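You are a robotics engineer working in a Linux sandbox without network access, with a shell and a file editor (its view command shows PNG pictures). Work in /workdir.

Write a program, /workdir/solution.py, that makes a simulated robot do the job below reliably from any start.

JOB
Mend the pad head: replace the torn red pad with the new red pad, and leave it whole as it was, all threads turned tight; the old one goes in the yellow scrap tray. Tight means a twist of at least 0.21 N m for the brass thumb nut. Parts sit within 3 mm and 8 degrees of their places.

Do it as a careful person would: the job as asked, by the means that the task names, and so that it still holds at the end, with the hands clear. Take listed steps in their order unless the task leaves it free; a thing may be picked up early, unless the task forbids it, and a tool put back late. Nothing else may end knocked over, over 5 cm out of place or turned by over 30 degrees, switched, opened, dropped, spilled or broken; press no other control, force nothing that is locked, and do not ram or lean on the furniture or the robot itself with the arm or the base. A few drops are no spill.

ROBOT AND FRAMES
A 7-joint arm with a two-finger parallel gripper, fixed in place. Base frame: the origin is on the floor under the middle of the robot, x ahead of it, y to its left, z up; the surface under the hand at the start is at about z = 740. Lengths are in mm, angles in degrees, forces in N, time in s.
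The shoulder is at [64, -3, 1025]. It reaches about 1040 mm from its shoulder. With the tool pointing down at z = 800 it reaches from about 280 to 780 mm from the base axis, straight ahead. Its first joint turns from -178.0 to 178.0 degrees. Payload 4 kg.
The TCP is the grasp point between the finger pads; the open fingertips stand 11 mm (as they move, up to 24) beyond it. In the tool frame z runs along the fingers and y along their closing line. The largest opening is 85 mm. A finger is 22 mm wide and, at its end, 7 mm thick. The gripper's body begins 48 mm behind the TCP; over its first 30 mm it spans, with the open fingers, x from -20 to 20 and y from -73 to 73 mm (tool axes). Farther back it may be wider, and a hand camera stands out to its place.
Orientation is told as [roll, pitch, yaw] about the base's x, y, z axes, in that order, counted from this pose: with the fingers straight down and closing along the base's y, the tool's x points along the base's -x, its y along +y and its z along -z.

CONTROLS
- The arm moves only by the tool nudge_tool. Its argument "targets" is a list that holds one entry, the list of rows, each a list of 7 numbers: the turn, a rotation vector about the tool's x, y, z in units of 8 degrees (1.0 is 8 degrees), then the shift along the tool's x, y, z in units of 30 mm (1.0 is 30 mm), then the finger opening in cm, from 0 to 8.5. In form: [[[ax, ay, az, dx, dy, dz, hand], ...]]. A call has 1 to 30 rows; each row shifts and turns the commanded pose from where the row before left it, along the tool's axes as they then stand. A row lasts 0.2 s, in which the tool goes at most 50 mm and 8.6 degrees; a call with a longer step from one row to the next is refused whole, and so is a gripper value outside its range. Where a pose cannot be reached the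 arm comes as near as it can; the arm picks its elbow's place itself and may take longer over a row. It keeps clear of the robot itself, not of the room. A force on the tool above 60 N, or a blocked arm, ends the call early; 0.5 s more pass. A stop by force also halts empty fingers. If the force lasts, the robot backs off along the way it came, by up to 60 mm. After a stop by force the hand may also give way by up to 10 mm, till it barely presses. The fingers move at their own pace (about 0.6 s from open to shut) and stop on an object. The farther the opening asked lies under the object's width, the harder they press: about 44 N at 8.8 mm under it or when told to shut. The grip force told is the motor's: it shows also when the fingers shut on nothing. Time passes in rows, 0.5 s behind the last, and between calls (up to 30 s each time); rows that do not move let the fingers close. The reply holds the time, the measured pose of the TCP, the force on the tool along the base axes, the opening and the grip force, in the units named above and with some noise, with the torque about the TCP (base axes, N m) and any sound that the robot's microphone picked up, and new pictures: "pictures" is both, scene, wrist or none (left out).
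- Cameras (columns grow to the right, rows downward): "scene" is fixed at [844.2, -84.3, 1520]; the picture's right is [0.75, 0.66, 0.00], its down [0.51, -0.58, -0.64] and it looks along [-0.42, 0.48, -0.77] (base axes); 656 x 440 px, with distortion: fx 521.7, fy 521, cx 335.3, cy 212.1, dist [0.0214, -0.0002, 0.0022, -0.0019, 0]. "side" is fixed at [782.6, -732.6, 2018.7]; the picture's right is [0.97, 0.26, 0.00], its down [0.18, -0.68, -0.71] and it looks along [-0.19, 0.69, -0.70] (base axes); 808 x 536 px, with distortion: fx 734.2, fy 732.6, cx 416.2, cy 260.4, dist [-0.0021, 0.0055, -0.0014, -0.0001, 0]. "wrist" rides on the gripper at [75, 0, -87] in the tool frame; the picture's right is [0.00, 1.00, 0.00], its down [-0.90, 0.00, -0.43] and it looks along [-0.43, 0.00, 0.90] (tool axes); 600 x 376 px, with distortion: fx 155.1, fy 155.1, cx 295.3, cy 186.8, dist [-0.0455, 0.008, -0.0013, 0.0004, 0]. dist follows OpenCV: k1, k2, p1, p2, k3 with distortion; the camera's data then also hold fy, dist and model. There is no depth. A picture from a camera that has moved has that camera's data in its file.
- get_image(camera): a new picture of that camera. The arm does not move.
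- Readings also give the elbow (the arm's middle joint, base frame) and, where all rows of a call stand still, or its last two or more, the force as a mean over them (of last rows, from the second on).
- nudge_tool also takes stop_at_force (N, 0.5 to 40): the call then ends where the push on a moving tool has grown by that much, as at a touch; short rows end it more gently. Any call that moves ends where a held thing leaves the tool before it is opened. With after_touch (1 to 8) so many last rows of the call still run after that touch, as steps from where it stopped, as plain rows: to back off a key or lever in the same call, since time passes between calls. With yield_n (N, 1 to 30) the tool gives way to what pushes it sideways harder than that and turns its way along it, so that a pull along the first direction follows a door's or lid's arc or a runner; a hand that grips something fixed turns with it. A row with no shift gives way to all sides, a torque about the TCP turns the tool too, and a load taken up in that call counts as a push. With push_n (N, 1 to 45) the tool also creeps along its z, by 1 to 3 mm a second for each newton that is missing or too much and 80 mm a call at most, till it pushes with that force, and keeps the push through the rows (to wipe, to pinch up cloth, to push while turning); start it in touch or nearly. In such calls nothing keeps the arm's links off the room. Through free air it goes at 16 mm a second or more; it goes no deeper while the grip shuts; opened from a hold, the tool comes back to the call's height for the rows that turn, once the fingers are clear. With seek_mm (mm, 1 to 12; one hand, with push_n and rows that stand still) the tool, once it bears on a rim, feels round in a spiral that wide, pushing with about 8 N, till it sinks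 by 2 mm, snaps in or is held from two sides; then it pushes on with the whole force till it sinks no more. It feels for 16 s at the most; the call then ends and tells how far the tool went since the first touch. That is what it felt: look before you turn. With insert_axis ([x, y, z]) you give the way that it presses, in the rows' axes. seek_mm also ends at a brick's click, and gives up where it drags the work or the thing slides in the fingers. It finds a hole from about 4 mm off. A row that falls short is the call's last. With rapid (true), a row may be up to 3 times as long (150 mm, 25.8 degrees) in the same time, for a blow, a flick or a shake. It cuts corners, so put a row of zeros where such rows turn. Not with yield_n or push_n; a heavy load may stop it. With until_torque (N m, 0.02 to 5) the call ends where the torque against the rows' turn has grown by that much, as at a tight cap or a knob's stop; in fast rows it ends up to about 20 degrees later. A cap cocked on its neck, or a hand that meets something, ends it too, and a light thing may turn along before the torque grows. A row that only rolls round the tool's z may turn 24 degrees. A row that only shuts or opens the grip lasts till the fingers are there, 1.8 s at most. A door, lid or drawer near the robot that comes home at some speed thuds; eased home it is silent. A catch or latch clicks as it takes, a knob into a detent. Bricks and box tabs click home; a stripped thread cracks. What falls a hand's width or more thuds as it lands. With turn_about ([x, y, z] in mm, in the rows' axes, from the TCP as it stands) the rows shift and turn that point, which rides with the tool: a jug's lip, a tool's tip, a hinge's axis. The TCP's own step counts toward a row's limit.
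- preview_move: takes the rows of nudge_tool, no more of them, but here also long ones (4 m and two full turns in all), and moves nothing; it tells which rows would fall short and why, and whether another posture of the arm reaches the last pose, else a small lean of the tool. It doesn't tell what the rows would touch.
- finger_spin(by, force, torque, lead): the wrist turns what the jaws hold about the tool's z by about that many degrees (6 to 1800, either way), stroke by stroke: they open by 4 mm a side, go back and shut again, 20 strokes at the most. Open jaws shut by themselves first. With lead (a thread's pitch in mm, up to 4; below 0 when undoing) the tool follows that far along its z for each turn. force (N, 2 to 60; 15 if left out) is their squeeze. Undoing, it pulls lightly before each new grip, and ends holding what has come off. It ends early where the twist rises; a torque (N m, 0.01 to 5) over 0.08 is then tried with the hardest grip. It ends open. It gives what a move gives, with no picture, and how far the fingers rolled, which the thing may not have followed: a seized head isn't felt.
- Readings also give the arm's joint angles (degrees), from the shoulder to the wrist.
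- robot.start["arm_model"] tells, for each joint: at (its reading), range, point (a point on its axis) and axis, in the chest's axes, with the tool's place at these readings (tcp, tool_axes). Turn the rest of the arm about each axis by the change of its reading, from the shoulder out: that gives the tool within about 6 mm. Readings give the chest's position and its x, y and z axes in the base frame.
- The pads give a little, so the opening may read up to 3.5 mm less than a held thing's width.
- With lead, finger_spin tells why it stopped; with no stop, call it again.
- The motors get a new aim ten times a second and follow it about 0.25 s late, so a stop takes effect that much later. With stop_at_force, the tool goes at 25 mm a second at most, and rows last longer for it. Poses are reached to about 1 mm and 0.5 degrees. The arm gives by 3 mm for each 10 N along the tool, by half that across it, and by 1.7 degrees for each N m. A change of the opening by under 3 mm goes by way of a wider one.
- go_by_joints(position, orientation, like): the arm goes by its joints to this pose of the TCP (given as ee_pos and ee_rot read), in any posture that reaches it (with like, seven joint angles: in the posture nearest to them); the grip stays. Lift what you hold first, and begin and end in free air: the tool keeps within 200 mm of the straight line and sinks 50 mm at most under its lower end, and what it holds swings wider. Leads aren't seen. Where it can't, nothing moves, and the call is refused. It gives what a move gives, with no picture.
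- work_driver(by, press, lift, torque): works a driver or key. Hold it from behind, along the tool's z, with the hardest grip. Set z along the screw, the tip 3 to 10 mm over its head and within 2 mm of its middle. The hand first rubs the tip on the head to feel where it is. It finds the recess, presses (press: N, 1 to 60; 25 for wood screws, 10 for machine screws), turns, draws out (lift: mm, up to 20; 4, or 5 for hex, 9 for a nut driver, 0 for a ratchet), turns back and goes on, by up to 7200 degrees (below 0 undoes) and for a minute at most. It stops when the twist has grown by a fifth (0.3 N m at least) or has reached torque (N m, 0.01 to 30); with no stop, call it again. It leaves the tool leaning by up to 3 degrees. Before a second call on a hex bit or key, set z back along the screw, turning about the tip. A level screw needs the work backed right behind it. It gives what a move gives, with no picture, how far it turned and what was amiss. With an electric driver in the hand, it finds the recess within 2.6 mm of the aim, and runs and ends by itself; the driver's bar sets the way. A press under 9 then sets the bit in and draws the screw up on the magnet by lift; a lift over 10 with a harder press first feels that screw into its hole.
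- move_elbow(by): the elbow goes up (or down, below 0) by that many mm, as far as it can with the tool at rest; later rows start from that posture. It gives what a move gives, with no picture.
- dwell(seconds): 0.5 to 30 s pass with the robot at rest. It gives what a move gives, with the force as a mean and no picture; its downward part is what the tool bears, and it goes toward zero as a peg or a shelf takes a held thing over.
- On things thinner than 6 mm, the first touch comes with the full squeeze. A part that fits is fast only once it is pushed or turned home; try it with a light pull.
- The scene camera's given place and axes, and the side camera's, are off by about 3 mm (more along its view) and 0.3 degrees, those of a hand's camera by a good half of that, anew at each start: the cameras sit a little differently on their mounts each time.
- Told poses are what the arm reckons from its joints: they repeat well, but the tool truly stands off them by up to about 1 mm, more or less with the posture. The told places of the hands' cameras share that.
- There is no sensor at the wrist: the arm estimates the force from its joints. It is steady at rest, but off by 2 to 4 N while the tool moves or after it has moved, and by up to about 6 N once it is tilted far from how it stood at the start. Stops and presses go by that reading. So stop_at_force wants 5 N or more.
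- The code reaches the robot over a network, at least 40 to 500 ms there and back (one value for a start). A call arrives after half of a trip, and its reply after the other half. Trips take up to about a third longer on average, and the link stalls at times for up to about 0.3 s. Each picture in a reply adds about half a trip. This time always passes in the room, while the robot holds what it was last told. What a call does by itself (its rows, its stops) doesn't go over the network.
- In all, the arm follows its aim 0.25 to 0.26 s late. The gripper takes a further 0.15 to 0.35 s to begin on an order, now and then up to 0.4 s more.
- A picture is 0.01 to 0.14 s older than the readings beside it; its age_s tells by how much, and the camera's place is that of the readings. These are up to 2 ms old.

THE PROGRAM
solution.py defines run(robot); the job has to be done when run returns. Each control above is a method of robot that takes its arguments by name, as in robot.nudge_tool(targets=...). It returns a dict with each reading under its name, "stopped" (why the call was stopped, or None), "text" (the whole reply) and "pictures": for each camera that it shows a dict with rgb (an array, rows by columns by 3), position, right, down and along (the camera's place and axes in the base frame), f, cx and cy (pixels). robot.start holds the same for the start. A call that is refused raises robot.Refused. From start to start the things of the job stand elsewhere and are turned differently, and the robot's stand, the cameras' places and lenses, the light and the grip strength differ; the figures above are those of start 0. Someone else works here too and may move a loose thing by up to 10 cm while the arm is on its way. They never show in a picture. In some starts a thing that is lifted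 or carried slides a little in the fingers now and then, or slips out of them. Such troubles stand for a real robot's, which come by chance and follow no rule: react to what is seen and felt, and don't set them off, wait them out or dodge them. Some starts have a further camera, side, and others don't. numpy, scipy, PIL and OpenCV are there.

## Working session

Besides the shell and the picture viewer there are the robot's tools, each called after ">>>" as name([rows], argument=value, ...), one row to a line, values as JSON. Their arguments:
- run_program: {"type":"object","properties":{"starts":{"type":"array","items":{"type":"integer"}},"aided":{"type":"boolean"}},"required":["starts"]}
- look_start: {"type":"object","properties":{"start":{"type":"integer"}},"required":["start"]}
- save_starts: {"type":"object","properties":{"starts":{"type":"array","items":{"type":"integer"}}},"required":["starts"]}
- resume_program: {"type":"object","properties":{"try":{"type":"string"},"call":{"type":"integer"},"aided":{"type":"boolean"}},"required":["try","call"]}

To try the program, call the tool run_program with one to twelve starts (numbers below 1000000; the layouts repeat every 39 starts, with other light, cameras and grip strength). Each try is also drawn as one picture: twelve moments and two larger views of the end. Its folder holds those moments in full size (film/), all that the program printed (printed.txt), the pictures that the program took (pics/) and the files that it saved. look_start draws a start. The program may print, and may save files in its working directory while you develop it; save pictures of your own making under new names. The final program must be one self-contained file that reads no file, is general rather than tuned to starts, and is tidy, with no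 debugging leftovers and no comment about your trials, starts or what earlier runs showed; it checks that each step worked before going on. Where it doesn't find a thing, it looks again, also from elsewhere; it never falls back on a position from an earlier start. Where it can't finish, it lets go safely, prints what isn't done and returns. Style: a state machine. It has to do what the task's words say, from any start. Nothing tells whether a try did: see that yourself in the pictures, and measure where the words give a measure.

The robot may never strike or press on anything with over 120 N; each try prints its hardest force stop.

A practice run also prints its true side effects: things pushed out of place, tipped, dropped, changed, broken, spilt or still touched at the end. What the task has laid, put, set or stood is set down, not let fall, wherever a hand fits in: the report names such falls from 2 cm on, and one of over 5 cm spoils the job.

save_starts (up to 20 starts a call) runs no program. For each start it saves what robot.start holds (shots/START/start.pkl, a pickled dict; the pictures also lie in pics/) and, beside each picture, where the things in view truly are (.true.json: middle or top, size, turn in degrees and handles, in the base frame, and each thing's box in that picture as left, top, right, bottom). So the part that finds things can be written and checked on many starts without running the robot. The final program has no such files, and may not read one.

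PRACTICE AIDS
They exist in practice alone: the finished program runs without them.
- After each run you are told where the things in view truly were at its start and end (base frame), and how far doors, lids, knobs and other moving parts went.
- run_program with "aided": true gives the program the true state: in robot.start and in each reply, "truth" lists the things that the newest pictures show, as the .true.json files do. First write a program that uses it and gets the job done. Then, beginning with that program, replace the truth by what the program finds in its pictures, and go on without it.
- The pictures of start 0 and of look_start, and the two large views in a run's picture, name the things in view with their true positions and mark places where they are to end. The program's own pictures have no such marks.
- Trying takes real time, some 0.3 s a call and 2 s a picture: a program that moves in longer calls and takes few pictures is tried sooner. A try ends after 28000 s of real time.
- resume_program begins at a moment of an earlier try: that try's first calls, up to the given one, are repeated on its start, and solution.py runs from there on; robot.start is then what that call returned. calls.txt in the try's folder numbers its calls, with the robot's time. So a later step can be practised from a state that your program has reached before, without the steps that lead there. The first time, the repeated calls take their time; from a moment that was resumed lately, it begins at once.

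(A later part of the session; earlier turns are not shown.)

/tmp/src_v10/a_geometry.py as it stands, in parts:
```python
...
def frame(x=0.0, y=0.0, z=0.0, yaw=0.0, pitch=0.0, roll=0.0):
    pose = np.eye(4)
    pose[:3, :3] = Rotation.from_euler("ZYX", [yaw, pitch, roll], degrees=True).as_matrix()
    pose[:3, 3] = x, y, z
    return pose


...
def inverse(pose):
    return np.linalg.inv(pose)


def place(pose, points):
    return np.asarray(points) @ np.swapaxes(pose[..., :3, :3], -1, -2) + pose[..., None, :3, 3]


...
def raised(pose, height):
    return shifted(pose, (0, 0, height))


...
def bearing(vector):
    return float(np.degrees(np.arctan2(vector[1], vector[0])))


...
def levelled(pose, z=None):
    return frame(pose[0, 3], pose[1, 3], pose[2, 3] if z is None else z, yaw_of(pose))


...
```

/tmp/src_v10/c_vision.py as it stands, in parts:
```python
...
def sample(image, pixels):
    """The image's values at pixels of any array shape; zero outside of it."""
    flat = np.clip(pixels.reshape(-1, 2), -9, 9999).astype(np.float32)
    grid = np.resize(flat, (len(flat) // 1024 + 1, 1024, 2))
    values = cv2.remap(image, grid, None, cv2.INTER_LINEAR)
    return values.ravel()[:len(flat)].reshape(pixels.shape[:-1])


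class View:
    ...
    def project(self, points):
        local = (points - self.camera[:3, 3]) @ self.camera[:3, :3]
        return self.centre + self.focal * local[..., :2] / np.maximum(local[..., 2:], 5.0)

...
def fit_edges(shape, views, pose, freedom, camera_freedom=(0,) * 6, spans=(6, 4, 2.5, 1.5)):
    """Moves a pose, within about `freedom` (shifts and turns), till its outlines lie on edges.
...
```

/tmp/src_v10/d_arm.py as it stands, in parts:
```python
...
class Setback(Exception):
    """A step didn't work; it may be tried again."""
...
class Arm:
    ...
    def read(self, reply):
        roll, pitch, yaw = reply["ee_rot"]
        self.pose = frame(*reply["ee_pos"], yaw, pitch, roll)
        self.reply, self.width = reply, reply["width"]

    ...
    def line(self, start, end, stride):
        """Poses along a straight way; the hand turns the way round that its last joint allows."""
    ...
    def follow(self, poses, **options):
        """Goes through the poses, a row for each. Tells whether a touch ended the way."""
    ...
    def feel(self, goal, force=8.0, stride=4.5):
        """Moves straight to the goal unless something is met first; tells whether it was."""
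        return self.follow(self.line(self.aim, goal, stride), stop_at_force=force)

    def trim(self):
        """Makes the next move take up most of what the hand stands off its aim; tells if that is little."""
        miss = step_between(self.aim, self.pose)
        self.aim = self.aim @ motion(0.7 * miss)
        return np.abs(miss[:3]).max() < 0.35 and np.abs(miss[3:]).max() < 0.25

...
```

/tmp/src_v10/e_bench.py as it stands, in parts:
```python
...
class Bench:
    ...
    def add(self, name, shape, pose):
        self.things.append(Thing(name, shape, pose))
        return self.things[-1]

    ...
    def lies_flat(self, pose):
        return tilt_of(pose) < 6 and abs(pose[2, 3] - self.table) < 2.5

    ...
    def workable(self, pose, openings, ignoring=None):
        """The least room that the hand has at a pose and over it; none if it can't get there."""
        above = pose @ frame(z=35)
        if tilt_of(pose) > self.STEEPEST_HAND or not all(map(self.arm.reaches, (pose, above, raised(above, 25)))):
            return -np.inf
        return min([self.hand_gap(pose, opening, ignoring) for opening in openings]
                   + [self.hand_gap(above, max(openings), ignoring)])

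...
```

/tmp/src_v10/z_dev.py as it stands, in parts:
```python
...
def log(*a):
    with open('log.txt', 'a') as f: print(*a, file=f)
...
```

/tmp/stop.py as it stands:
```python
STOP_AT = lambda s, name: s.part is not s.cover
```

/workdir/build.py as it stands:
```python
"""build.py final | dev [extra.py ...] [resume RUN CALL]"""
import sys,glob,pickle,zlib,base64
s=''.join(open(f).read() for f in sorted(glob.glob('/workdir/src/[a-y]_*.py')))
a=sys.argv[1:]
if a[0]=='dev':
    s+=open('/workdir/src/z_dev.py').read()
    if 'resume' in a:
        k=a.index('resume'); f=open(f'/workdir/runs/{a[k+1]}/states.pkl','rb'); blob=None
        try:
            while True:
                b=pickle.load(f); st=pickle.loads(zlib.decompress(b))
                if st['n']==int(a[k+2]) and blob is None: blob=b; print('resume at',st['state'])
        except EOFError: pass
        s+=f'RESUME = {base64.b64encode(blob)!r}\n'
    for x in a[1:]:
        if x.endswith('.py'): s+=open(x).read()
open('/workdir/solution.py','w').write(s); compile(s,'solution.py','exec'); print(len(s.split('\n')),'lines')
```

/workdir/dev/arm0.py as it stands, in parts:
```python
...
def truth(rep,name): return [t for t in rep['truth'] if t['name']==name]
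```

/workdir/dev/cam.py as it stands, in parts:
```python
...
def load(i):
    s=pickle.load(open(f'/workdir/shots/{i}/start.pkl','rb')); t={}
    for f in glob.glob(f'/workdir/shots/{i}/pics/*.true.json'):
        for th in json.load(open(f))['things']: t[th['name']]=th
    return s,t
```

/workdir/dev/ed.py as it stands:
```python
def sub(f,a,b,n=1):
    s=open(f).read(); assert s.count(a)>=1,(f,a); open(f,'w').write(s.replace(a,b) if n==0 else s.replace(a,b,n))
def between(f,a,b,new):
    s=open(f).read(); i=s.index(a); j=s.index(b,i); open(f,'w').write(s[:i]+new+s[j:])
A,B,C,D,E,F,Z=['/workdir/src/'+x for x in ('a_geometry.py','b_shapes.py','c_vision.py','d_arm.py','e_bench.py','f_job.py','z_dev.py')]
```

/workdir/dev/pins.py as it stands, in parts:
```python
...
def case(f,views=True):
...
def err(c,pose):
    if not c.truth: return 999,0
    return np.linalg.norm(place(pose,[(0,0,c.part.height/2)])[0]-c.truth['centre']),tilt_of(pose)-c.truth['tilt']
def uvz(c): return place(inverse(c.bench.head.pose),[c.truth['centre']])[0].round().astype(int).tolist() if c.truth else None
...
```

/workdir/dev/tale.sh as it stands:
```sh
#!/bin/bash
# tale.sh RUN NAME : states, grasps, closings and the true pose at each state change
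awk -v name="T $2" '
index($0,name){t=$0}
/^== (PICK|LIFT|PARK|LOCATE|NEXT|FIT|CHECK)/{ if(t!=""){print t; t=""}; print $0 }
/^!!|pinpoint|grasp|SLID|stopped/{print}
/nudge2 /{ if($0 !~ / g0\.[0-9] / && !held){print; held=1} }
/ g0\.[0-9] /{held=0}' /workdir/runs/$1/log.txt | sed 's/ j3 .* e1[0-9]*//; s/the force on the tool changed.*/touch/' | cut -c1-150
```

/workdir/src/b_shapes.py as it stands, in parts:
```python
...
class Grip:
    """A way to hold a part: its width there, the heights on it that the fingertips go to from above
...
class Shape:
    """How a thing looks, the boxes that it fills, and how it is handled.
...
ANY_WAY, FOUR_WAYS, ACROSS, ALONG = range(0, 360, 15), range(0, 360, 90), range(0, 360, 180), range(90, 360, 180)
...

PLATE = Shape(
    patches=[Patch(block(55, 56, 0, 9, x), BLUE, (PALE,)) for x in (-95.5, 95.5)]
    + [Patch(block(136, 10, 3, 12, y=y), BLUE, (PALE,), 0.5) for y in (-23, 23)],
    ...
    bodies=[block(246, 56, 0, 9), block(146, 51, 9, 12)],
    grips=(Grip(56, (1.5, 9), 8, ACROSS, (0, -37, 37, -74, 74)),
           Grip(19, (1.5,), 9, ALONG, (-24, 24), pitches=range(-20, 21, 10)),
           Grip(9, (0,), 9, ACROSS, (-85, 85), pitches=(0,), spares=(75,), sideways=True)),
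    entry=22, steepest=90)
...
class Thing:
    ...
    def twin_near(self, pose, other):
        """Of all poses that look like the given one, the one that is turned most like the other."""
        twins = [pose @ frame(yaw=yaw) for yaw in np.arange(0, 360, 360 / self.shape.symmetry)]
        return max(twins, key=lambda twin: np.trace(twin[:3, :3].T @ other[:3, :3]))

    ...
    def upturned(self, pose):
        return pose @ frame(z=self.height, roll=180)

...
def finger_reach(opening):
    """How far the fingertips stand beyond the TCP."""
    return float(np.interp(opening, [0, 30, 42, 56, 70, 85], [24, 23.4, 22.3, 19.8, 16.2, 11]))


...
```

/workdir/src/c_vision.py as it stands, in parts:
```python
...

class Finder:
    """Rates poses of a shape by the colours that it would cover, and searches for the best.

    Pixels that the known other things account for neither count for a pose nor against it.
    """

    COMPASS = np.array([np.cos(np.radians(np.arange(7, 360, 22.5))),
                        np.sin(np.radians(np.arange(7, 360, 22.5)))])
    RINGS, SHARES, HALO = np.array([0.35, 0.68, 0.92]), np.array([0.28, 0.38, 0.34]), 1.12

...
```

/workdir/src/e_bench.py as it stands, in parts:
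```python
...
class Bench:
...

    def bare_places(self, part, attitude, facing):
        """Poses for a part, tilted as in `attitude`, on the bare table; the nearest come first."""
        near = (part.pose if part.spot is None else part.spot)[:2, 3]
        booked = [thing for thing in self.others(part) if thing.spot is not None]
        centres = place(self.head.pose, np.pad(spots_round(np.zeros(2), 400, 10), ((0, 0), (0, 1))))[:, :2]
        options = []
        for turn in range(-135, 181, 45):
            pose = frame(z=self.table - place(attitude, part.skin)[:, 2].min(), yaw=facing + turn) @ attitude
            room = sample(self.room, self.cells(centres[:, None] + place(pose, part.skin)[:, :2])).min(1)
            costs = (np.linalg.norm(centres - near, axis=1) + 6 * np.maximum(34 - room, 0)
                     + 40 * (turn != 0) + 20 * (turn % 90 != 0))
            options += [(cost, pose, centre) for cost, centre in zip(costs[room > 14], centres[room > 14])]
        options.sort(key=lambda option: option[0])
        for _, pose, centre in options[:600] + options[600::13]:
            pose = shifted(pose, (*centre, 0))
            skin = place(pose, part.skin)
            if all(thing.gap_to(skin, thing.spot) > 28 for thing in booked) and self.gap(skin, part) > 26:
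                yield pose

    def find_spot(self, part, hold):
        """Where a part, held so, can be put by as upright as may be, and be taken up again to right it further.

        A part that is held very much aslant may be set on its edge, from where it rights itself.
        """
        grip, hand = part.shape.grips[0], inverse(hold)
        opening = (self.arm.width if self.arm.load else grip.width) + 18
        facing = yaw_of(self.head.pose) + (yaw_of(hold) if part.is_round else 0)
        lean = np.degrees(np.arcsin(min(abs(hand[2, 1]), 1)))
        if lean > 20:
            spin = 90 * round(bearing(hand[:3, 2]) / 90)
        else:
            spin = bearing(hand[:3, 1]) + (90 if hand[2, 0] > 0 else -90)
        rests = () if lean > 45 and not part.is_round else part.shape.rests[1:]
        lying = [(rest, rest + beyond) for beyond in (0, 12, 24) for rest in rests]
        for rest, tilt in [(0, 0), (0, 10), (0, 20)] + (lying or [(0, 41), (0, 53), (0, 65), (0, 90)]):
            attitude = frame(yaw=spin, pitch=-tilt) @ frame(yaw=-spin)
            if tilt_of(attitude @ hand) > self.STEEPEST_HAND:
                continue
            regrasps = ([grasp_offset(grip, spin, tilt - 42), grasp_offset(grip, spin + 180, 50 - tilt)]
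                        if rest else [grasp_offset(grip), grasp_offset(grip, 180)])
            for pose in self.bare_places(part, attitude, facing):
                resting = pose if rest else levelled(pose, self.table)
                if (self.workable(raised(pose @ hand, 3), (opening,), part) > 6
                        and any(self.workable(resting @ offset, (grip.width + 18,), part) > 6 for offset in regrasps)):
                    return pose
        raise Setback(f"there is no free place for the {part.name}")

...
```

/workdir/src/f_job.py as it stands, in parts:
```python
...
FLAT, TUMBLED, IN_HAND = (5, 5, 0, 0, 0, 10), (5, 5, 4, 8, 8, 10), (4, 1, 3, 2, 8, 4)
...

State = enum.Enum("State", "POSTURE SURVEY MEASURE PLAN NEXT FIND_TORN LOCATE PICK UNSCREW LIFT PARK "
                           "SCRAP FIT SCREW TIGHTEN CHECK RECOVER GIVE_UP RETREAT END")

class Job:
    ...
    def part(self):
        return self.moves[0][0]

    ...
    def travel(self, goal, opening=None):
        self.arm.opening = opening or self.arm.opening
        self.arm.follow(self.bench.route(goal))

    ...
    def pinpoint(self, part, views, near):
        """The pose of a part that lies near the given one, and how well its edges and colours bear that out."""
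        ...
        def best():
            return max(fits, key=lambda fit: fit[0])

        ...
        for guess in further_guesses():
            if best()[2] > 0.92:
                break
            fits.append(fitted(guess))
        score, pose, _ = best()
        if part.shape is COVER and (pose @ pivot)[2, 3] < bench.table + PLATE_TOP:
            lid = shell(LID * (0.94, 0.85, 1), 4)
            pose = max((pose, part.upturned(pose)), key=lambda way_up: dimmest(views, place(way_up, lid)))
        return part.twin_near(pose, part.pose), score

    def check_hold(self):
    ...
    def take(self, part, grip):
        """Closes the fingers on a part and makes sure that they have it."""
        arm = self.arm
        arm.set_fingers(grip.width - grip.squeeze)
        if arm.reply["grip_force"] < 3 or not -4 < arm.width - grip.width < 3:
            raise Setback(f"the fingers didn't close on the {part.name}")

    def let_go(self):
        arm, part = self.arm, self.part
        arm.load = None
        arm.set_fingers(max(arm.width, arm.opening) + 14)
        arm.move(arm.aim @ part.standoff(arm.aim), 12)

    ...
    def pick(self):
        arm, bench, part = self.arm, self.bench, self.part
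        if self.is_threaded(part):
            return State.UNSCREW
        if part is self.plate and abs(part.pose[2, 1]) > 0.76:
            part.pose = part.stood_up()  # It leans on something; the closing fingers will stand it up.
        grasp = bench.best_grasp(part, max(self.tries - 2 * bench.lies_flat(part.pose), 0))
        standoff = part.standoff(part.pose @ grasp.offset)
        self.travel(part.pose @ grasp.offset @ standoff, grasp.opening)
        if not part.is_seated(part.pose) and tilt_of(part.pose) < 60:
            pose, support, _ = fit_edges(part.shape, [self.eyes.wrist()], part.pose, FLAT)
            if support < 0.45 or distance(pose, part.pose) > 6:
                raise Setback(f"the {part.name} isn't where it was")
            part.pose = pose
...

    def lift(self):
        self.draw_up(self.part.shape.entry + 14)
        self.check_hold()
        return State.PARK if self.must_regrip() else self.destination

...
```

```bash
cd /workdir && export OMP_NUM_THREADS=1 && python3 - <<'EOF'
exec(open('/workdir/dev/ed.py').read())
sub(B,'''    grips=(Grip(56, (1.5, 9), 8, ACROSS, (0, -37, 37, -74, 74)),
           Grip(19, (1.5,), 9, ALONG, (-24, 24), pitches=range(-20, 21, 10)),
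''','''    grips=(Grip(56, (1.5, 10), 8, ACROSS, (0, -37, 37, -74, 74), pitches=(*range(-70, 71, 10), 180)),
           Grip(19, (1.5, 10), 9, ALONG, (-24, 24), pitches=(*range(-20, 21, 10), -160, 160, 180)),
''')
sub(B,'''PLATE = Shape(
''','''BOSS_ENDS = np.array([[[(side * x, y, 10.5) for x in np.arange(69, 78, 0.5)] for y in range(-22, 23)]
                      for side in (-1, 1)])
PLATE = Shape(
''')
sub(C,'''class Finder:
''','''def shows_line(views, strips):
    """Whether a fine line runs along strips of points, in the views that show them best."""
    contrasts = []
    for view, strip in itertools.product(views, strips):
        shade = sample(view.rgb.sum(-1) * (view.hidden == 0), view.project(strip))
        if shade.min() > 0:
            shade = np.log(shade + 10)
            contrasts.append(np.abs(np.median(shade[:, :-6] - 2 * shade[:, 3:-3] + shade[:, 6:], axis=0)).max())
    return len(contrasts) < 4 or np.percentile(contrasts, 85) > 0.024


class Finder:
''')
sub(C,'''"""Whether a fine line runs along strips of points, in the views that show them best."""''','''"""Whether a fine line runs along the strips of points; without enough views of them it is taken to."""''')
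sub(E,'''    def bare_places(''','''    def page_turn(self, plate, pose):
        """The hand's two arcs that turn over a plate lying so: up round one end of its place, and down
        round the other. None if there is no room for them."""
        angles = np.arange(0, 91, 5)
        tips = place(np.array([frame(-123, pitch=-angle) for angle in angles]), [(223, 0, 10)])[:, 0]
        for side, spin in itertools.product((0, 180), repeat=2):
            middle = frame(*pose[:2, 3], self.table, bearing(pose[:, 0]) + side)
            hand = frame(z=finger_reach(56), yaw=spin)
            up = [middle @ frame(*tip, pitch=45 - angle) @ hand for tip, angle in zip(tips, angles)]
            down = [middle @ frame(-x, y, z - 3, pitch=-45) @ hand for x, y, z in tips[:0:-1]]
            if all(self.workable(end, (74,), plate) > 4 for end in (up[0], up[-1], down[0], raised(down[-1], -16))):
                return up, down
        return None

    def bare_places(''')
sub(E,"(lying or [(0, 41), (0, 53), (0, 65), (0, 90)])","(lying or [(0, 41), (0, 53), (0, 65), (0, 90), (180, 180)])")
sub(E,'''                if (self.workable(raised(pose @ hand, 3), (opening,), part) > 6
                        and any(self.workable(resting @ offset, (grip.width + 18,), part) > 6 for offset in regrasps)):
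''','''                if self.workable(raised(pose @ hand, 3), (opening,), part) > 6 and (
                        self.page_turn(part, pose) if rest and part.shape is PLATE else
                        any(self.workable(resting @ offset, (grip.width + 18,), part) > 6 for offset in regrasps)):
''')
sub(F,'''FIND_TORN LOCATE PICK UNSCREW LIFT PARK "
                           "SCRAP''','''FIND_TORN LOCATE PICK UNSCREW TURN_OVER LIFT "
                           "PARK SCRAP''')
sub(F,'''        return part.twin_near(pose, part.pose), score
''','''        if part.shape is PLATE and not shows_line(views, place(pose, BOSS_ENDS)):
            pose = fit_edges(PLATE, views, part.upturned(pose @ frame(z=-2)), TUMBLED, spans=(3, 1.5))[0]
        return part.twin_near(pose, part.pose), score
''')
sub(F,'''        if part is self.plate and abs(part.pose[2, 1]) > 0.76:
''','''        if part is self.plate and bench.lies_flat(part.upturned(part.pose)) and bench.page_turn(part, part.pose):
            return State.TURN_OVER
        if part is self.plate and abs(part.pose[2, 1]) > 0.76:
''')
sub(F,'''    def lift(self):
''','''    def turn_over(self):
        """Stands the upturned plate on its end and lays it down the other way; it swivels in the fingers."""
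        arm, plate = self.arm, self.plate
        up, down = self.bench.page_turn(plate, plate.pose)
        self.travel(up[0] @ frame(z=40), 74)
        arm.trim()
        if arm.feel(up[0] @ frame(z=1)):
            raise Setback("the fingers met something at the clamp plate")
        self.take(plate, PLATE.grips[0])
        arm.load, arm.hold = plate, inverse(arm.pose) @ plate.pose
        arm.follow(up + arm.line(raised(up[-1], 15), raised(down[0], 18), 20))
        if not arm.feel(raised(down[0], -8), 6, 1.5):
            raise Setback("the clamp plate doesn't stand on its end")
        arm.load, plate.pose = None, levelled(up[0] @ arm.hold @ frame(roll=180), self.bench.table)
        arm.follow(down[1:])
        arm.feel(raised(arm.aim, -25), 6, 1.5)
        self.let_go()
        return State.LOCATE

    def lift(self):
''')
EOF
echo "STOP_AT = lambda s, name: s.part is not s.plate" > /tmp/stop.py; python3 build.py dev /tmp/stop.py resume 035_start13 160
```

```text
resume at LOCATE
1775 lines
```

>>> resume_program(try="035_start13", call=160, aided=true)

```text
start 13: the program ran to its end; ended at 711 s after 87 calls; force stops 0; side effects: none; picture: runs/036_start13/film.png
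truly, at the start (base frame, mm): blue printing pad middle [468.0, 395.0, 783.0], turned -45.0 degrees; new red pad middle [330.0, 490.0, 761.0], turned -11.0 degrees; white printing pad middle [536.0, 327.0, 783.0], turned -45.0 degrees; clamp plate middle [502.0, 361.0, 777.0], turned -45.0 degrees; dust cover middle [502.0, 361.0, 796.0], turned -45.0 degrees; brass thumb nut middle [428.0, 435.0, 788.0], turned -45.0 degrees; brass thumb nut middle [576.0, 287.0, 788.0], turned -45.0 degrees; torn red pad middle [502.0, 361.0, 783.0], turned -45.0 degrees; yellow scrap tray top [757.0, 273.0, 744.0], turned -29.0 degrees; pad head middle [502.0, 361.0, 771.0], turned -45.0 degrees; scrap tray middle [757.0, 273.0, 760.0], turned -29.0 degrees
truly, at the end (base frame, mm): blue printing pad middle [468.0, 395.0, 783.0], turned -45.0 degrees; new red pad middle [330.0, 490.0, 761.0], turned -11.0 degrees; white printing pad middle [536.0, 327.0, 783.0], turned -45.0 degrees; clamp plate middle [390.0, 247.0, 746.0], turned 135.0 degrees; dust cover middle [587.0, 121.0, 756.0], turned -45.0 degrees; brass thumb nut middle [305.0, 403.0, 748.0], turned 17.0 degrees; brass thumb nut middle [650.0, 355.0, 748.0], turned 47.0 degrees; torn red pad middle [502.0, 361.0, 783.0], turned -45.0 degrees; yellow scrap tray top [757.0, 273.0, 744.0], turned -29.0 degrees; pad head middle [502.0, 361.0, 771.0], turned -45.0 degrees; leaflet middle [550.0, 585.0, 873.0], turned -31.0 degrees; scrap tray middle [757.0, 273.0, 760.0], turned -29.0 degrees
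Stopped, because the fingers didn't close on the clamp plate. Not done: torn pad not put in the tray; new pad not fitted; clamp plate not fitted; thumb nut not fitted; thumb nut not fitted; dust cover not fitted
PICK#174
```

```bash
cd /workdir && sed -i 's/PICK|LIFT|PARK/PICK|TURN_OVER|LIFT|PARK/' dev/tale.sh; dev/tale.sh 036_start13 "clamp plate" | uniq | cut -c1-135 | head -40
```

```text
== LOCATE clamp plate call 160 t 444.3 cpu 1
    pinpoint clamp plate sup 0.91 [447.95 308.01 753.96 -42.9   -0.04 178.88] tilt 179 cpu 18.6
      T clamp plate [447.0, 308.0, 746.0] yaw -43.0 tilt 180 z [740.0, 752.0]
== PICK clamp plate call 168 t 462.6 cpu 20
    grasp w19 (1.5, 10) tilt 160 [-24.    -6.03 -15.96  90.    20.   180.  ] open 37
  #174 nudge2  t493.3 p[433.7, 328.5, 772.7] r[0.1, -21.4, -133.3] F[-0.61, -1.46, 4.14] Tz-0.21 w11.6 g8.9 
!! PICK: the fingers didn't close on the clamp plate
      T clamp plate [448.0, 309.0, 746.0] yaw -44.0 tilt 180 z [740.0, 752.0]
== LOCATE clamp plate call 176 t 497.6 cpu 20
    pinpoint clamp plate sup 0.99 [448.95 309.25 753.16 -43.67   0.18 178.83] tilt 179 cpu 17.9
== PICK clamp plate call 184 t 516.4 cpu 38
    grasp w19 (1.5, 10) tilt 160 [-24.    -6.03 -15.96  90.    20.   180.  ] open 37
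  #190 nudge2  t545.0 p[435.8, 330.2, 768.6] r[-0.1, -21.1, -133.4] F[-0.52, -1.31, -0.67] Tz0.13 w19.7 g38.2 
== LIFT clamp plate call 190 t 545.0 cpu 38
      T clamp plate [448.0, 309.0, 783.0] yaw -43.0 tilt 180 z [776.0, 789.0]
== PARK clamp plate call 191 t 548.4 cpu 38
  #198 nudge30 {'stop_at_force': 6} t559.6 p[369.8, 262.1, 768.7] r[0.2, -20.2, -135.2] F[-1.3, 1.5, -2.2] Tz0.13 w19.1 g37.3 stopped i
      T clamp plate [382.0, 241.0, 746.0] yaw -45.0 tilt 180 z [740.0, 752.0]
== LOCATE clamp plate call 200 t 563.1 cpu 40
    pinpoint clamp plate sup 0.99 [382.82 240.78 752.94 -45.14   0.12 178.71] tilt 179 cpu 18.3
== PICK clamp plate call 208 t 582.0 cpu 58
== TURN_OVER clamp plate call 208 t 582.0 cpu 58
  #211 nudge2  t610.8 p[464.0, 159.2, 765.1] r[0.2, 45.0, -45.0] F[0.73, 2.58, -0.36] Tz0.52 w56.0 g44.9 
  #214 nudge18 {'stop_at_force': 6} t622.5 p[465.2, 157.5, 978.1] r[0.4, -45.0, -45.4] F[0.7, 1.9, -2.6] Tz-0.16 w56.0 g44.9 stopped in
  #216 nudge17 {'stop_at_force': 6} t631.1 p[303.1, 321.3, 761.5] r[0.2, -45.3, -45.4] F[1.2, 2.6, -0.6] Tz-0.46 w56.0 g44.2 stopped in
      T clamp plate [392.0, 233.0, 746.0] yaw 135.0 tilt 0 z [740.0, 752.0]
== LOCATE clamp plate call 218 t 634.3 cpu 58
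    pinpoint clamp plate sup 1.20 [391.98 232.81 740.5  -45.4    0.     0.  ] tilt 0 cpu 18.6
== PICK clamp plate call 227 t 657.0 cpu 77
    grasp w56 (1.5, 10) tilt 0 [ 0.   0.  21.3  0.   0.   0. ] open 74
  #234 nudge2  t689.8 p[391.9, 232.3, 761.9] r[-0.3, 0.3, -45.5] F[-1.13, 2.06, -0.17] Tz-0.02 w56.0 g44.1 
== LIFT clamp plate call 235 t 690.8 cpu 78
      T clamp plate [392.0, 233.0, 782.0] yaw 135.0 tilt 0 z [776.0, 788.0]
== PARK clamp plate call 237 t 695.4 cpu 78
  #245 nudge30 {'stop_at_force': 6} t707.5 p[390.0, 247.0, 761.9] r[-0.2, 0.3, -45.5] F[-1.9, -1.9, -3.9] Tz-0.03 w56.0 g43.8 stopped i
      T clamp plate [390.0, 247.0, 746.0] yaw 135.0 tilt 0 z [740.0, 752.0]
== NEXT torn pad call 247 t 710.7 cpu 79
```

```bash
cd /workdir && export OMP_NUM_THREADS=1 && sed -i 's/-160, 160, 180)),/-170, 170, 180)),/' src/b_shapes.py && python3 build.py dev /tmp/stop.py resume 035_start4 493
cat > /tmp/t13.py <<'EOF'
exec(open('/workdir/dev/pins.py').read())
seen=set(); L=[]
for r in pickle.load(open('/tmp/plates.pkl','rb')):
    k=(r[1].split('#')[0],tuple(np.round(np.array(r[3])/4)))
    if k not in seen: seen.add(k); L.append(r[0])
L+=[r[0] for r in pickle.load(open('/tmp/covers.pkl','rb'))]
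for f in L:
    c=case(f); p,s=c.job.pinpoint(c.part,c.views,c.near); e=err(c,p); o=err(c,c.pose)
    print('BAD' if e[0]>5 or abs(e[1])>8 or s<.65 else 'ok','WAS' if o[0]>5 or abs(o[1])>8 or c.support<.65 else 'ok',c.part.name,c.tag,c.truth['tilt'],uvz(c),f'{s:.2f}',[round(x) for x in e],flush=True)
print('end')
EOF
nohup python3 /tmp/t13.py > /tmp/t13.out 2>&1 &
```

```text
resume at LOCATE
1775 lines
```

>>> resume_program(try="035_start4", call=493, aided=true)

```text
start 4: the program ran to its end; ended at 1353 s after 85 calls; force stops 0; side effects: none; picture: runs/037_start4/film.png
truly, at the start (base frame, mm): blue printing pad middle [397.0, 536.0, 783.0], turned -45.0 degrees; new red pad middle [281.0, 672.0, 761.0], turned 47.0 degrees; white printing pad middle [465.0, 468.0, 783.0], turned -45.0 degrees; clamp plate middle [431.0, 502.0, 777.0], turned -45.0 degrees; dust cover middle [431.0, 502.0, 796.0], turned -45.0 degrees; brass thumb nut middle [357.0, 576.0, 788.0], turned -45.0 degrees; brass thumb nut middle [506.0, 428.0, 788.0], turned -45.0 degrees; torn red pad middle [431.0, 502.0, 783.0], turned -45.0 degrees; yellow scrap tray top [687.0, 395.0, 744.0], turned -35.0 degrees; pad head middle [431.0, 502.0, 771.0], turned -45.0 degrees; scrap tray middle [687.0, 395.0, 760.0], turned -35.0 degrees
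truly, at the end (base frame, mm): blue printing pad middle [398.0, 536.0, 783.0], turned -45.0 degrees; new red pad middle [432.0, 502.0, 783.0], turned -45.0 degrees; white printing pad middle [466.0, 468.0, 783.0], turned -45.0 degrees; clamp plate middle [431.0, 502.0, 777.0], turned 135.0 degrees; dust cover middle [523.0, 270.0, 756.0], turned -45.0 degrees; brass thumb nut middle [227.0, 537.0, 748.0], turned 1.0 degrees; brass thumb nut middle [566.0, 355.0, 748.0], turned -59.0 degrees; torn red pad middle [686.0, 396.0, 765.0], turned 0.0 degrees; yellow scrap tray top [688.0, 394.0, 744.0], turned -35.0 degrees; pad head middle [432.0, 502.0, 771.0], turned -45.0 degrees; leaflet middle [550.0, 771.0, 873.0], turned -59.0 degrees; scrap tray middle [688.0, 394.0, 760.0], turned -35.0 degrees
Stopped, because the clamp plate was DROPPED. Not done: thumb nut not fitted; thumb nut not fitted; dust cover not fitted
```

```bash
cd /workdir && dev/tale.sh 037_start4 "clamp plate" | uniq | grep -v "^  #" | cut -c1-110 | head -40; wc -l /tmp/t13.out
```

```text
== LOCATE clamp plate call 493 t 1148.2 cpu 1
    pinpoint clamp plate sup 0.96 [ 396.75  468.32  763.78  -45.09   -0.1  -150.93] tilt 151 cpu 16.8
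      T clamp plate [398.0, 469.0, 759.0] yaw -45.0 tilt 145 z [738.0, 780.0]
== PICK clamp plate call 501 t 1163.9 cpu 18
    grasp w19 (1.5, 10) tilt 170 [ 24.    -3.06 -15.17  90.    10.   180.  ] open 37
== LIFT clamp plate call 507 t 1191.4 cpu 18
      T clamp plate [399.0, 470.0, 796.0] yaw -45.0 tilt 145 z [775.0, 817.0]
== PARK clamp plate call 508 t 1194.6 cpu 18
      T clamp plate [318.0, 389.0, 747.0] yaw -45.0 tilt 178 z [740.0, 754.0]
== LOCATE clamp plate call 517 t 1206.6 cpu 19
    pinpoint clamp plate sup 1.15 [318.49 389.32 752.94 -45.11   0.03 179.96] tilt 180 cpu 18.8
== PICK clamp plate call 525 t 1220.5 cpu 38
== TURN_OVER clamp plate call 525 t 1220.5 cpu 38
      T clamp plate [311.0, 398.0, 746.0] yaw 135.0 tilt 0 z [740.0, 752.0]
== LOCATE clamp plate call 536 t 1272.9 cpu 39
    pinpoint clamp plate sup 1.40 [311.28 398.2  740.7  -45.05   0.     0.  ] tilt 0 cpu 10.3
== PICK clamp plate call 544 t 1289.4 cpu 49
    grasp w56 (1.5, 10) tilt 0 [ 0.   0.  21.3  0.   0.   0. ] open 74
== LIFT clamp plate call 552 t 1309.7 cpu 49
== FIT clamp plate call 554 t 1313.7 cpu 50
      T clamp plate [431.0, 502.0, 777.0] yaw 135.0 tilt 0 z [771.0, 783.0]
== CHECK clamp plate call 570 t 1336.8 cpu 50
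== NEXT thumb nut call 578 t 1352.5 cpu 50
71 /tmp/t13.out
```

```bash
cd /workdir && export OMP_NUM_THREADS=1 && python3 - <<'EOF'
exec(open('/workdir/dev/ed.py').read())
sub(B,'''        """Of all poses that look like the given one, the one that is turned most like the other."""
''','''        """Of all poses that look like the given one, the one that points most like the other."""
''')
sub(B,"np.trace(twin[:3, :3].T @ other[:3, :3]))","np.diag(twin[:3, :3].T @ other[:3, :3]) @ (2, 1, 1))")
sub(F,"levelled(up[0] @ arm.hold @ frame(roll=180), self.bench.table)","levelled(up[0] @ arm.hold @ frame(pitch=180), self.bench.table)")
EOF
python3 build.py dev /tmp/stop.py resume 035_start4 493; for i in $(seq 57); do grep -q "^end" /tmp/t13.out && break; sleep 10; done; wc -l /tmp/t13.out
```

```text
resume at LOCATE
1775 lines
111 /tmp/t13.out
```

>>> resume_program(try="035_start4", call=493, aided=true)

```text
start 4: the program ran to its end; ended at 1407 s after 110 calls; force stops 0; side effects: none; picture: runs/038_start4/film.png
truly, at the start (base frame, mm): blue printing pad middle [397.0, 536.0, 783.0], turned -45.0 degrees; new red pad middle [281.0, 672.0, 761.0], turned 47.0 degrees; white printing pad middle [465.0, 468.0, 783.0], turned -45.0 degrees; clamp plate middle [431.0, 502.0, 777.0], turned -45.0 degrees; dust cover middle [431.0, 502.0, 796.0], turned -45.0 degrees; brass thumb nut middle [357.0, 576.0, 788.0], turned -45.0 degrees; brass thumb nut middle [506.0, 428.0, 788.0], turned -45.0 degrees; torn red pad middle [431.0, 502.0, 783.0], turned -45.0 degrees; yellow scrap tray top [687.0, 395.0, 744.0], turned -35.0 degrees; pad head middle [431.0, 502.0, 771.0], turned -45.0 degrees; scrap tray middle [687.0, 395.0, 760.0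], turned -35.0 degrees
truly, at the end (base frame, mm): blue printing pad middle [397.0, 536.0, 783.0], turned -45.0 degrees; new red pad middle [431.0, 502.0, 783.0], turned -45.0 degrees; white printing pad middle [465.0, 468.0, 783.0], turned -45.0 degrees; clamp plate middle [431.0, 502.0, 777.0], turned -45.0 degrees; dust cover middle [523.0, 270.0, 756.0], turned -45.0 degrees; brass thumb nut middle [227.0, 537.0, 748.0], turned 1.0 degrees; brass thumb nut middle [566.0, 355.0, 748.0], turned -59.0 degrees; torn red pad middle [686.0, 396.0, 765.0], turned 0.0 degrees; yellow scrap tray top [688.0, 394.0, 744.0], turned -35.0 degrees; pad head middle [431.0, 502.0, 771.0], turned -45.0 degrees; leaflet middle [550.0, 771.0, 873.0], turned -59.0 degrees; scrap tray middle [688.0, 394.0, 760.0], turned -35.0 degrees
Stopped, because the clamp plate was DROPPED. Not done: thumb nut not fitted; thumb nut not fitted; dust cover not fitted
```

```bash
cd /workdir && for i in $(seq 57); do grep -q "^end" /tmp/t13.out && break; sleep 10; done; cut -d' ' -f1-4 /tmp/t13.out | sort | uniq -c; grep ^BAD /tmp/t13.out
```

```text
      1 BAD WAS clamp plate
      2 BAD WAS dust cover
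      1 end
     21 ok WAS clamp plate
     18 ok WAS dust cover
     94 ok ok clamp plate
     92 ok ok dust cover
BAD WAS clamp plate 022/10#0329 0 [50, -9, 5] 0.92 [8, 0]
BAD WAS dust cover 028/12#0050 120 [51, 61, 34] 0.74 [4, -13]
BAD WAS dust cover 030/33#0068 34 [60, 20, 57] 0.57 [29, 67]
```

```bash
cd /workdir && cp -r src /tmp/src_v11; grep -E "SLID|^== |^!!" runs/038_start4/log.txt | tail -9 | cut -c1-90; for s in 7 36 33 12; do echo "-- $s"; grep "^!!" runs/035_start$s/log.txt | uniq -c | sed 's/  */ /g; s/!! //; s/the //' | tr '\n' ';'; echo; done; dev/tale.sh 035_start7 "new red pad" | awk '/new pad was DROP/{p=1} p' | uniq | cut -c1-130 | head -12
```

```text
== LIFT clamp plate call 552 t 1307.5 cpu 48
== FIT clamp plate call 554 t 1311.5 cpu 48
    SLID clamp plate [0.32 0.86 0.1  0.09 0.14 0.09]
== PARK clamp plate call 557 t 1320.0 cpu 48
== PICK clamp plate call 567 t 1332.8 cpu 49
== LIFT clamp plate call 576 t 1347.6 cpu 49
== FIT clamp plate call 578 t 1351.6 cpu 49
== CHECK clamp plate call 595 t 1391.2 cpu 49
== NEXT thumb nut call 603 t 1407.0 cpu 50
-- 7
 1 SCRAP: torn pad was DROPPED; 1 FIT: new pad was DROPPED; 7 PICK: hand finds no room to take the new pad; 1 FIT: clamp plate was DROPPED; 1 PICK: dust cover isn't where it was;
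-- 36
 1 PARK: dust cover was DROPPED; 1 PARK: clamp plate was DROPPED; 1 PICK: clamp plate isn't where it was; 1 SCRAP: torn pad was DROPPED; 1 PICK: hand finds no room to take the torn pad; 1 LOCATE: torn pad isn't seen; 2 PICK: hand finds no room to take the torn pad; 1 LOCATE: torn pad isn't seen; 1 FIT: new pad was DROPPED; 2 LOCATE: new pad isn't seen; 1 FIT: clamp plate was DROPPED; 1 FIT: thumb nut was DROPPED; 1 PARK: thumb nut was DROPPED; 1 FIT: dust cover was DROPPED;
-- 33
 1 PARK: dust cover was DROPPED; 3 PICK: fingers didn't close on the dust cover; 2 PARK: thumb nut was DROPPED; 1 PARK: clamp plate was DROPPED; 1 SCRAP: torn pad was DROPPED; 1 PICK: new pad isn't where it was; 1 FIT: clamp plate was DROPPED; 1 FIT: clamp plate slipped out of the fingers; 1 FIT: thumb nut slipped out of the fingers; 1 FIT: dust cover was DROPPED; 1 FIT: dust cover slipped out of the fingers;
-- 12
 1 PARK: dust cover was DROPPED; 1 PICK: fingers didn't close on the dust cover; 1 PICK: fingers met something at the dust cover; 1 LIFT: thumb nut slipped out of the fingers; 1 FIT: clamp plate was DROPPED; 1 FIT: dust cover was DROPPED; 1 PARK: dust cover slipped out of the fingers;
!! FIT: the new pad was DROPPED
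      T new red pad [446.0, 465.0, 757.0] yaw 87.0 tilt 106 z [731.0, 783.0]
== LOCATE new pad call 299 t 748.4 cpu 152
    pinpoint new pad sup 0.97 [424.89 465.41 763.32 175.43  74.15 179.26] tilt 106 cpu 8.8
== PICK new pad call 307 t 765.0 cpu 161
!! PICK: the hand finds no room to take the new pad
== LOCATE new pad call 309 t 776.1 cpu 161
    pinpoint new pad sup 1.00 [ 424.91  465.41  763.64  179.1    74.32 -177.14] tilt 106 cpu 14.0
== PICK new pad call 318 t 796.0 cpu 176
!! PICK: the hand finds no room to take the new pad
== LOCATE new pad call 320 t 812.4 cpu 176
    pinpoint new pad sup 0.98 [ 424.79  465.35  763.22  176.52   74.21 -179.78] tilt 106 cpu 12.2
```

```bash
cd /workdir && export OMP_NUM_THREADS=1 && cat > /tmp/t14.py <<'EOF'
exec(open('/workdir/dev/pins.py').read())
rows=[]; seen={}
for f in sorted(glob.glob('/workdir/runs/02[4-9]*/pin*.pkl')+glob.glob('/workdir/runs/03*/pin*.pkl')):
    try: c=case(f,False)
    except Exception as e: continue
    if c.part.is_round and c.truth:
        k=(c.tag.split('#')[0],c.part.name,tuple(np.round(np.array(c.truth['centre'])/4)))
        e=err(c,c.pose); near=np.linalg.norm(c.near[:2,3]-c.truth['centre'][:2])<70
        seen.setdefault(k,[]).append((f,c.tag,c.part.name,c.truth['tilt'],uvz(c),near,round(c.support,2),e[0]<5 and abs(e[1])<12))
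pickle.dump(seen,open('/tmp/rounds.pkl','wb')); print(len(seen))
for k,L in seen.items():
    if len(L)>3: print(*L[0][1:5],' '.join(('+' if r[7] else '-' if r[5] else '.')+(f'{r[6]:.2f}'[1:] if r[5] or r[6]>.6 else '') for r in L))
EOF
timeout 570 python3 /tmp/t14.py
```

```text
147
028/0#0252 torn pad 106 [242, -8, 17] +.87 +.71 +.78 . -.48 .
028/12#0376 torn pad 118 [44, -77, 16] +.78 +.76 +.77 . +.76 .
028/13#0463 new pad 115 [-43, -110, 26] +.83 +.59 +.62 . . .
028/14#0349 new pad 0 [-161, -198, 21] . . . +.37
028/2#0409 new pad 105 [-231, 0, 16] +.11 +.67 +.64 . +.66 .
028/4#0289 new pad 106 [-241, -18, 16] +.00 +.70 +.97 +.74 +.75 +.91 +.73 .
028/9#0210 thumb nut 0 [164, 0, 8] +.28 +.26 +.29 +.24 +.31 +.31 +.26 +.30 +.24 +.31 +.30
030/15#0323 torn pad 90 [42, -69, 20] + +.79 . +.77 ..68 .
030/17#0251 torn pad 106 [165, 34, 16] +.86 +.96 +.94 +.88 +.93
030/20#0244 torn pad 123 [156, -50, 17] +.56 +.57 ..68 . +.46 . +.64 +.58 . . +.55
030/26#0255 torn pad 106 [236, 18, 17] +.16 +.06 +.04 +.02 +.01 +.06 +.07 +.05 +.05 +.00
030/31#0521 thumb nut 180 [182, -54, 11] -.50 . . . . -.38 . -.42 . . -.39 . . . . -.53 . . . ..78 .
030/67#0329 torn pad 131 [9, -65, 18] . +.67 . +.73 ..88 .
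035/10#0264 torn pad 105 [-734, -1004, -724] . . . . . . . . . . . . . . .
035/16#0400 torn pad 106 [217, 25, 16] +.13 +.76 +.69 . +.98
035/36#0349 torn pad 105 [201, 9, 17] +.92 +.77 +.71 . . . +.54 +.55 . . . +.72 +.74 . . . +.73 +.74 +.83 +.71 . . +.59 +.56 +.78 +.55 . . +.75 +.77 +.89 +.76 . .
035/36#0815 new pad 140 [-38, -107, 18] +.77 +.53 +.48 +.78 +.51 +.48 . +.78 -.55 +.56 . -.50 . +.80 -.24 +.59 . +.62 .
035/7#0174 torn pad 121 [-26, -58, 16] + +.70 . -.69 .
035/7#0307 new pad 106 [-13, 85, 16] +.97 +.00 +.98 +.99 +.93 +.95 +.99 +.98
```

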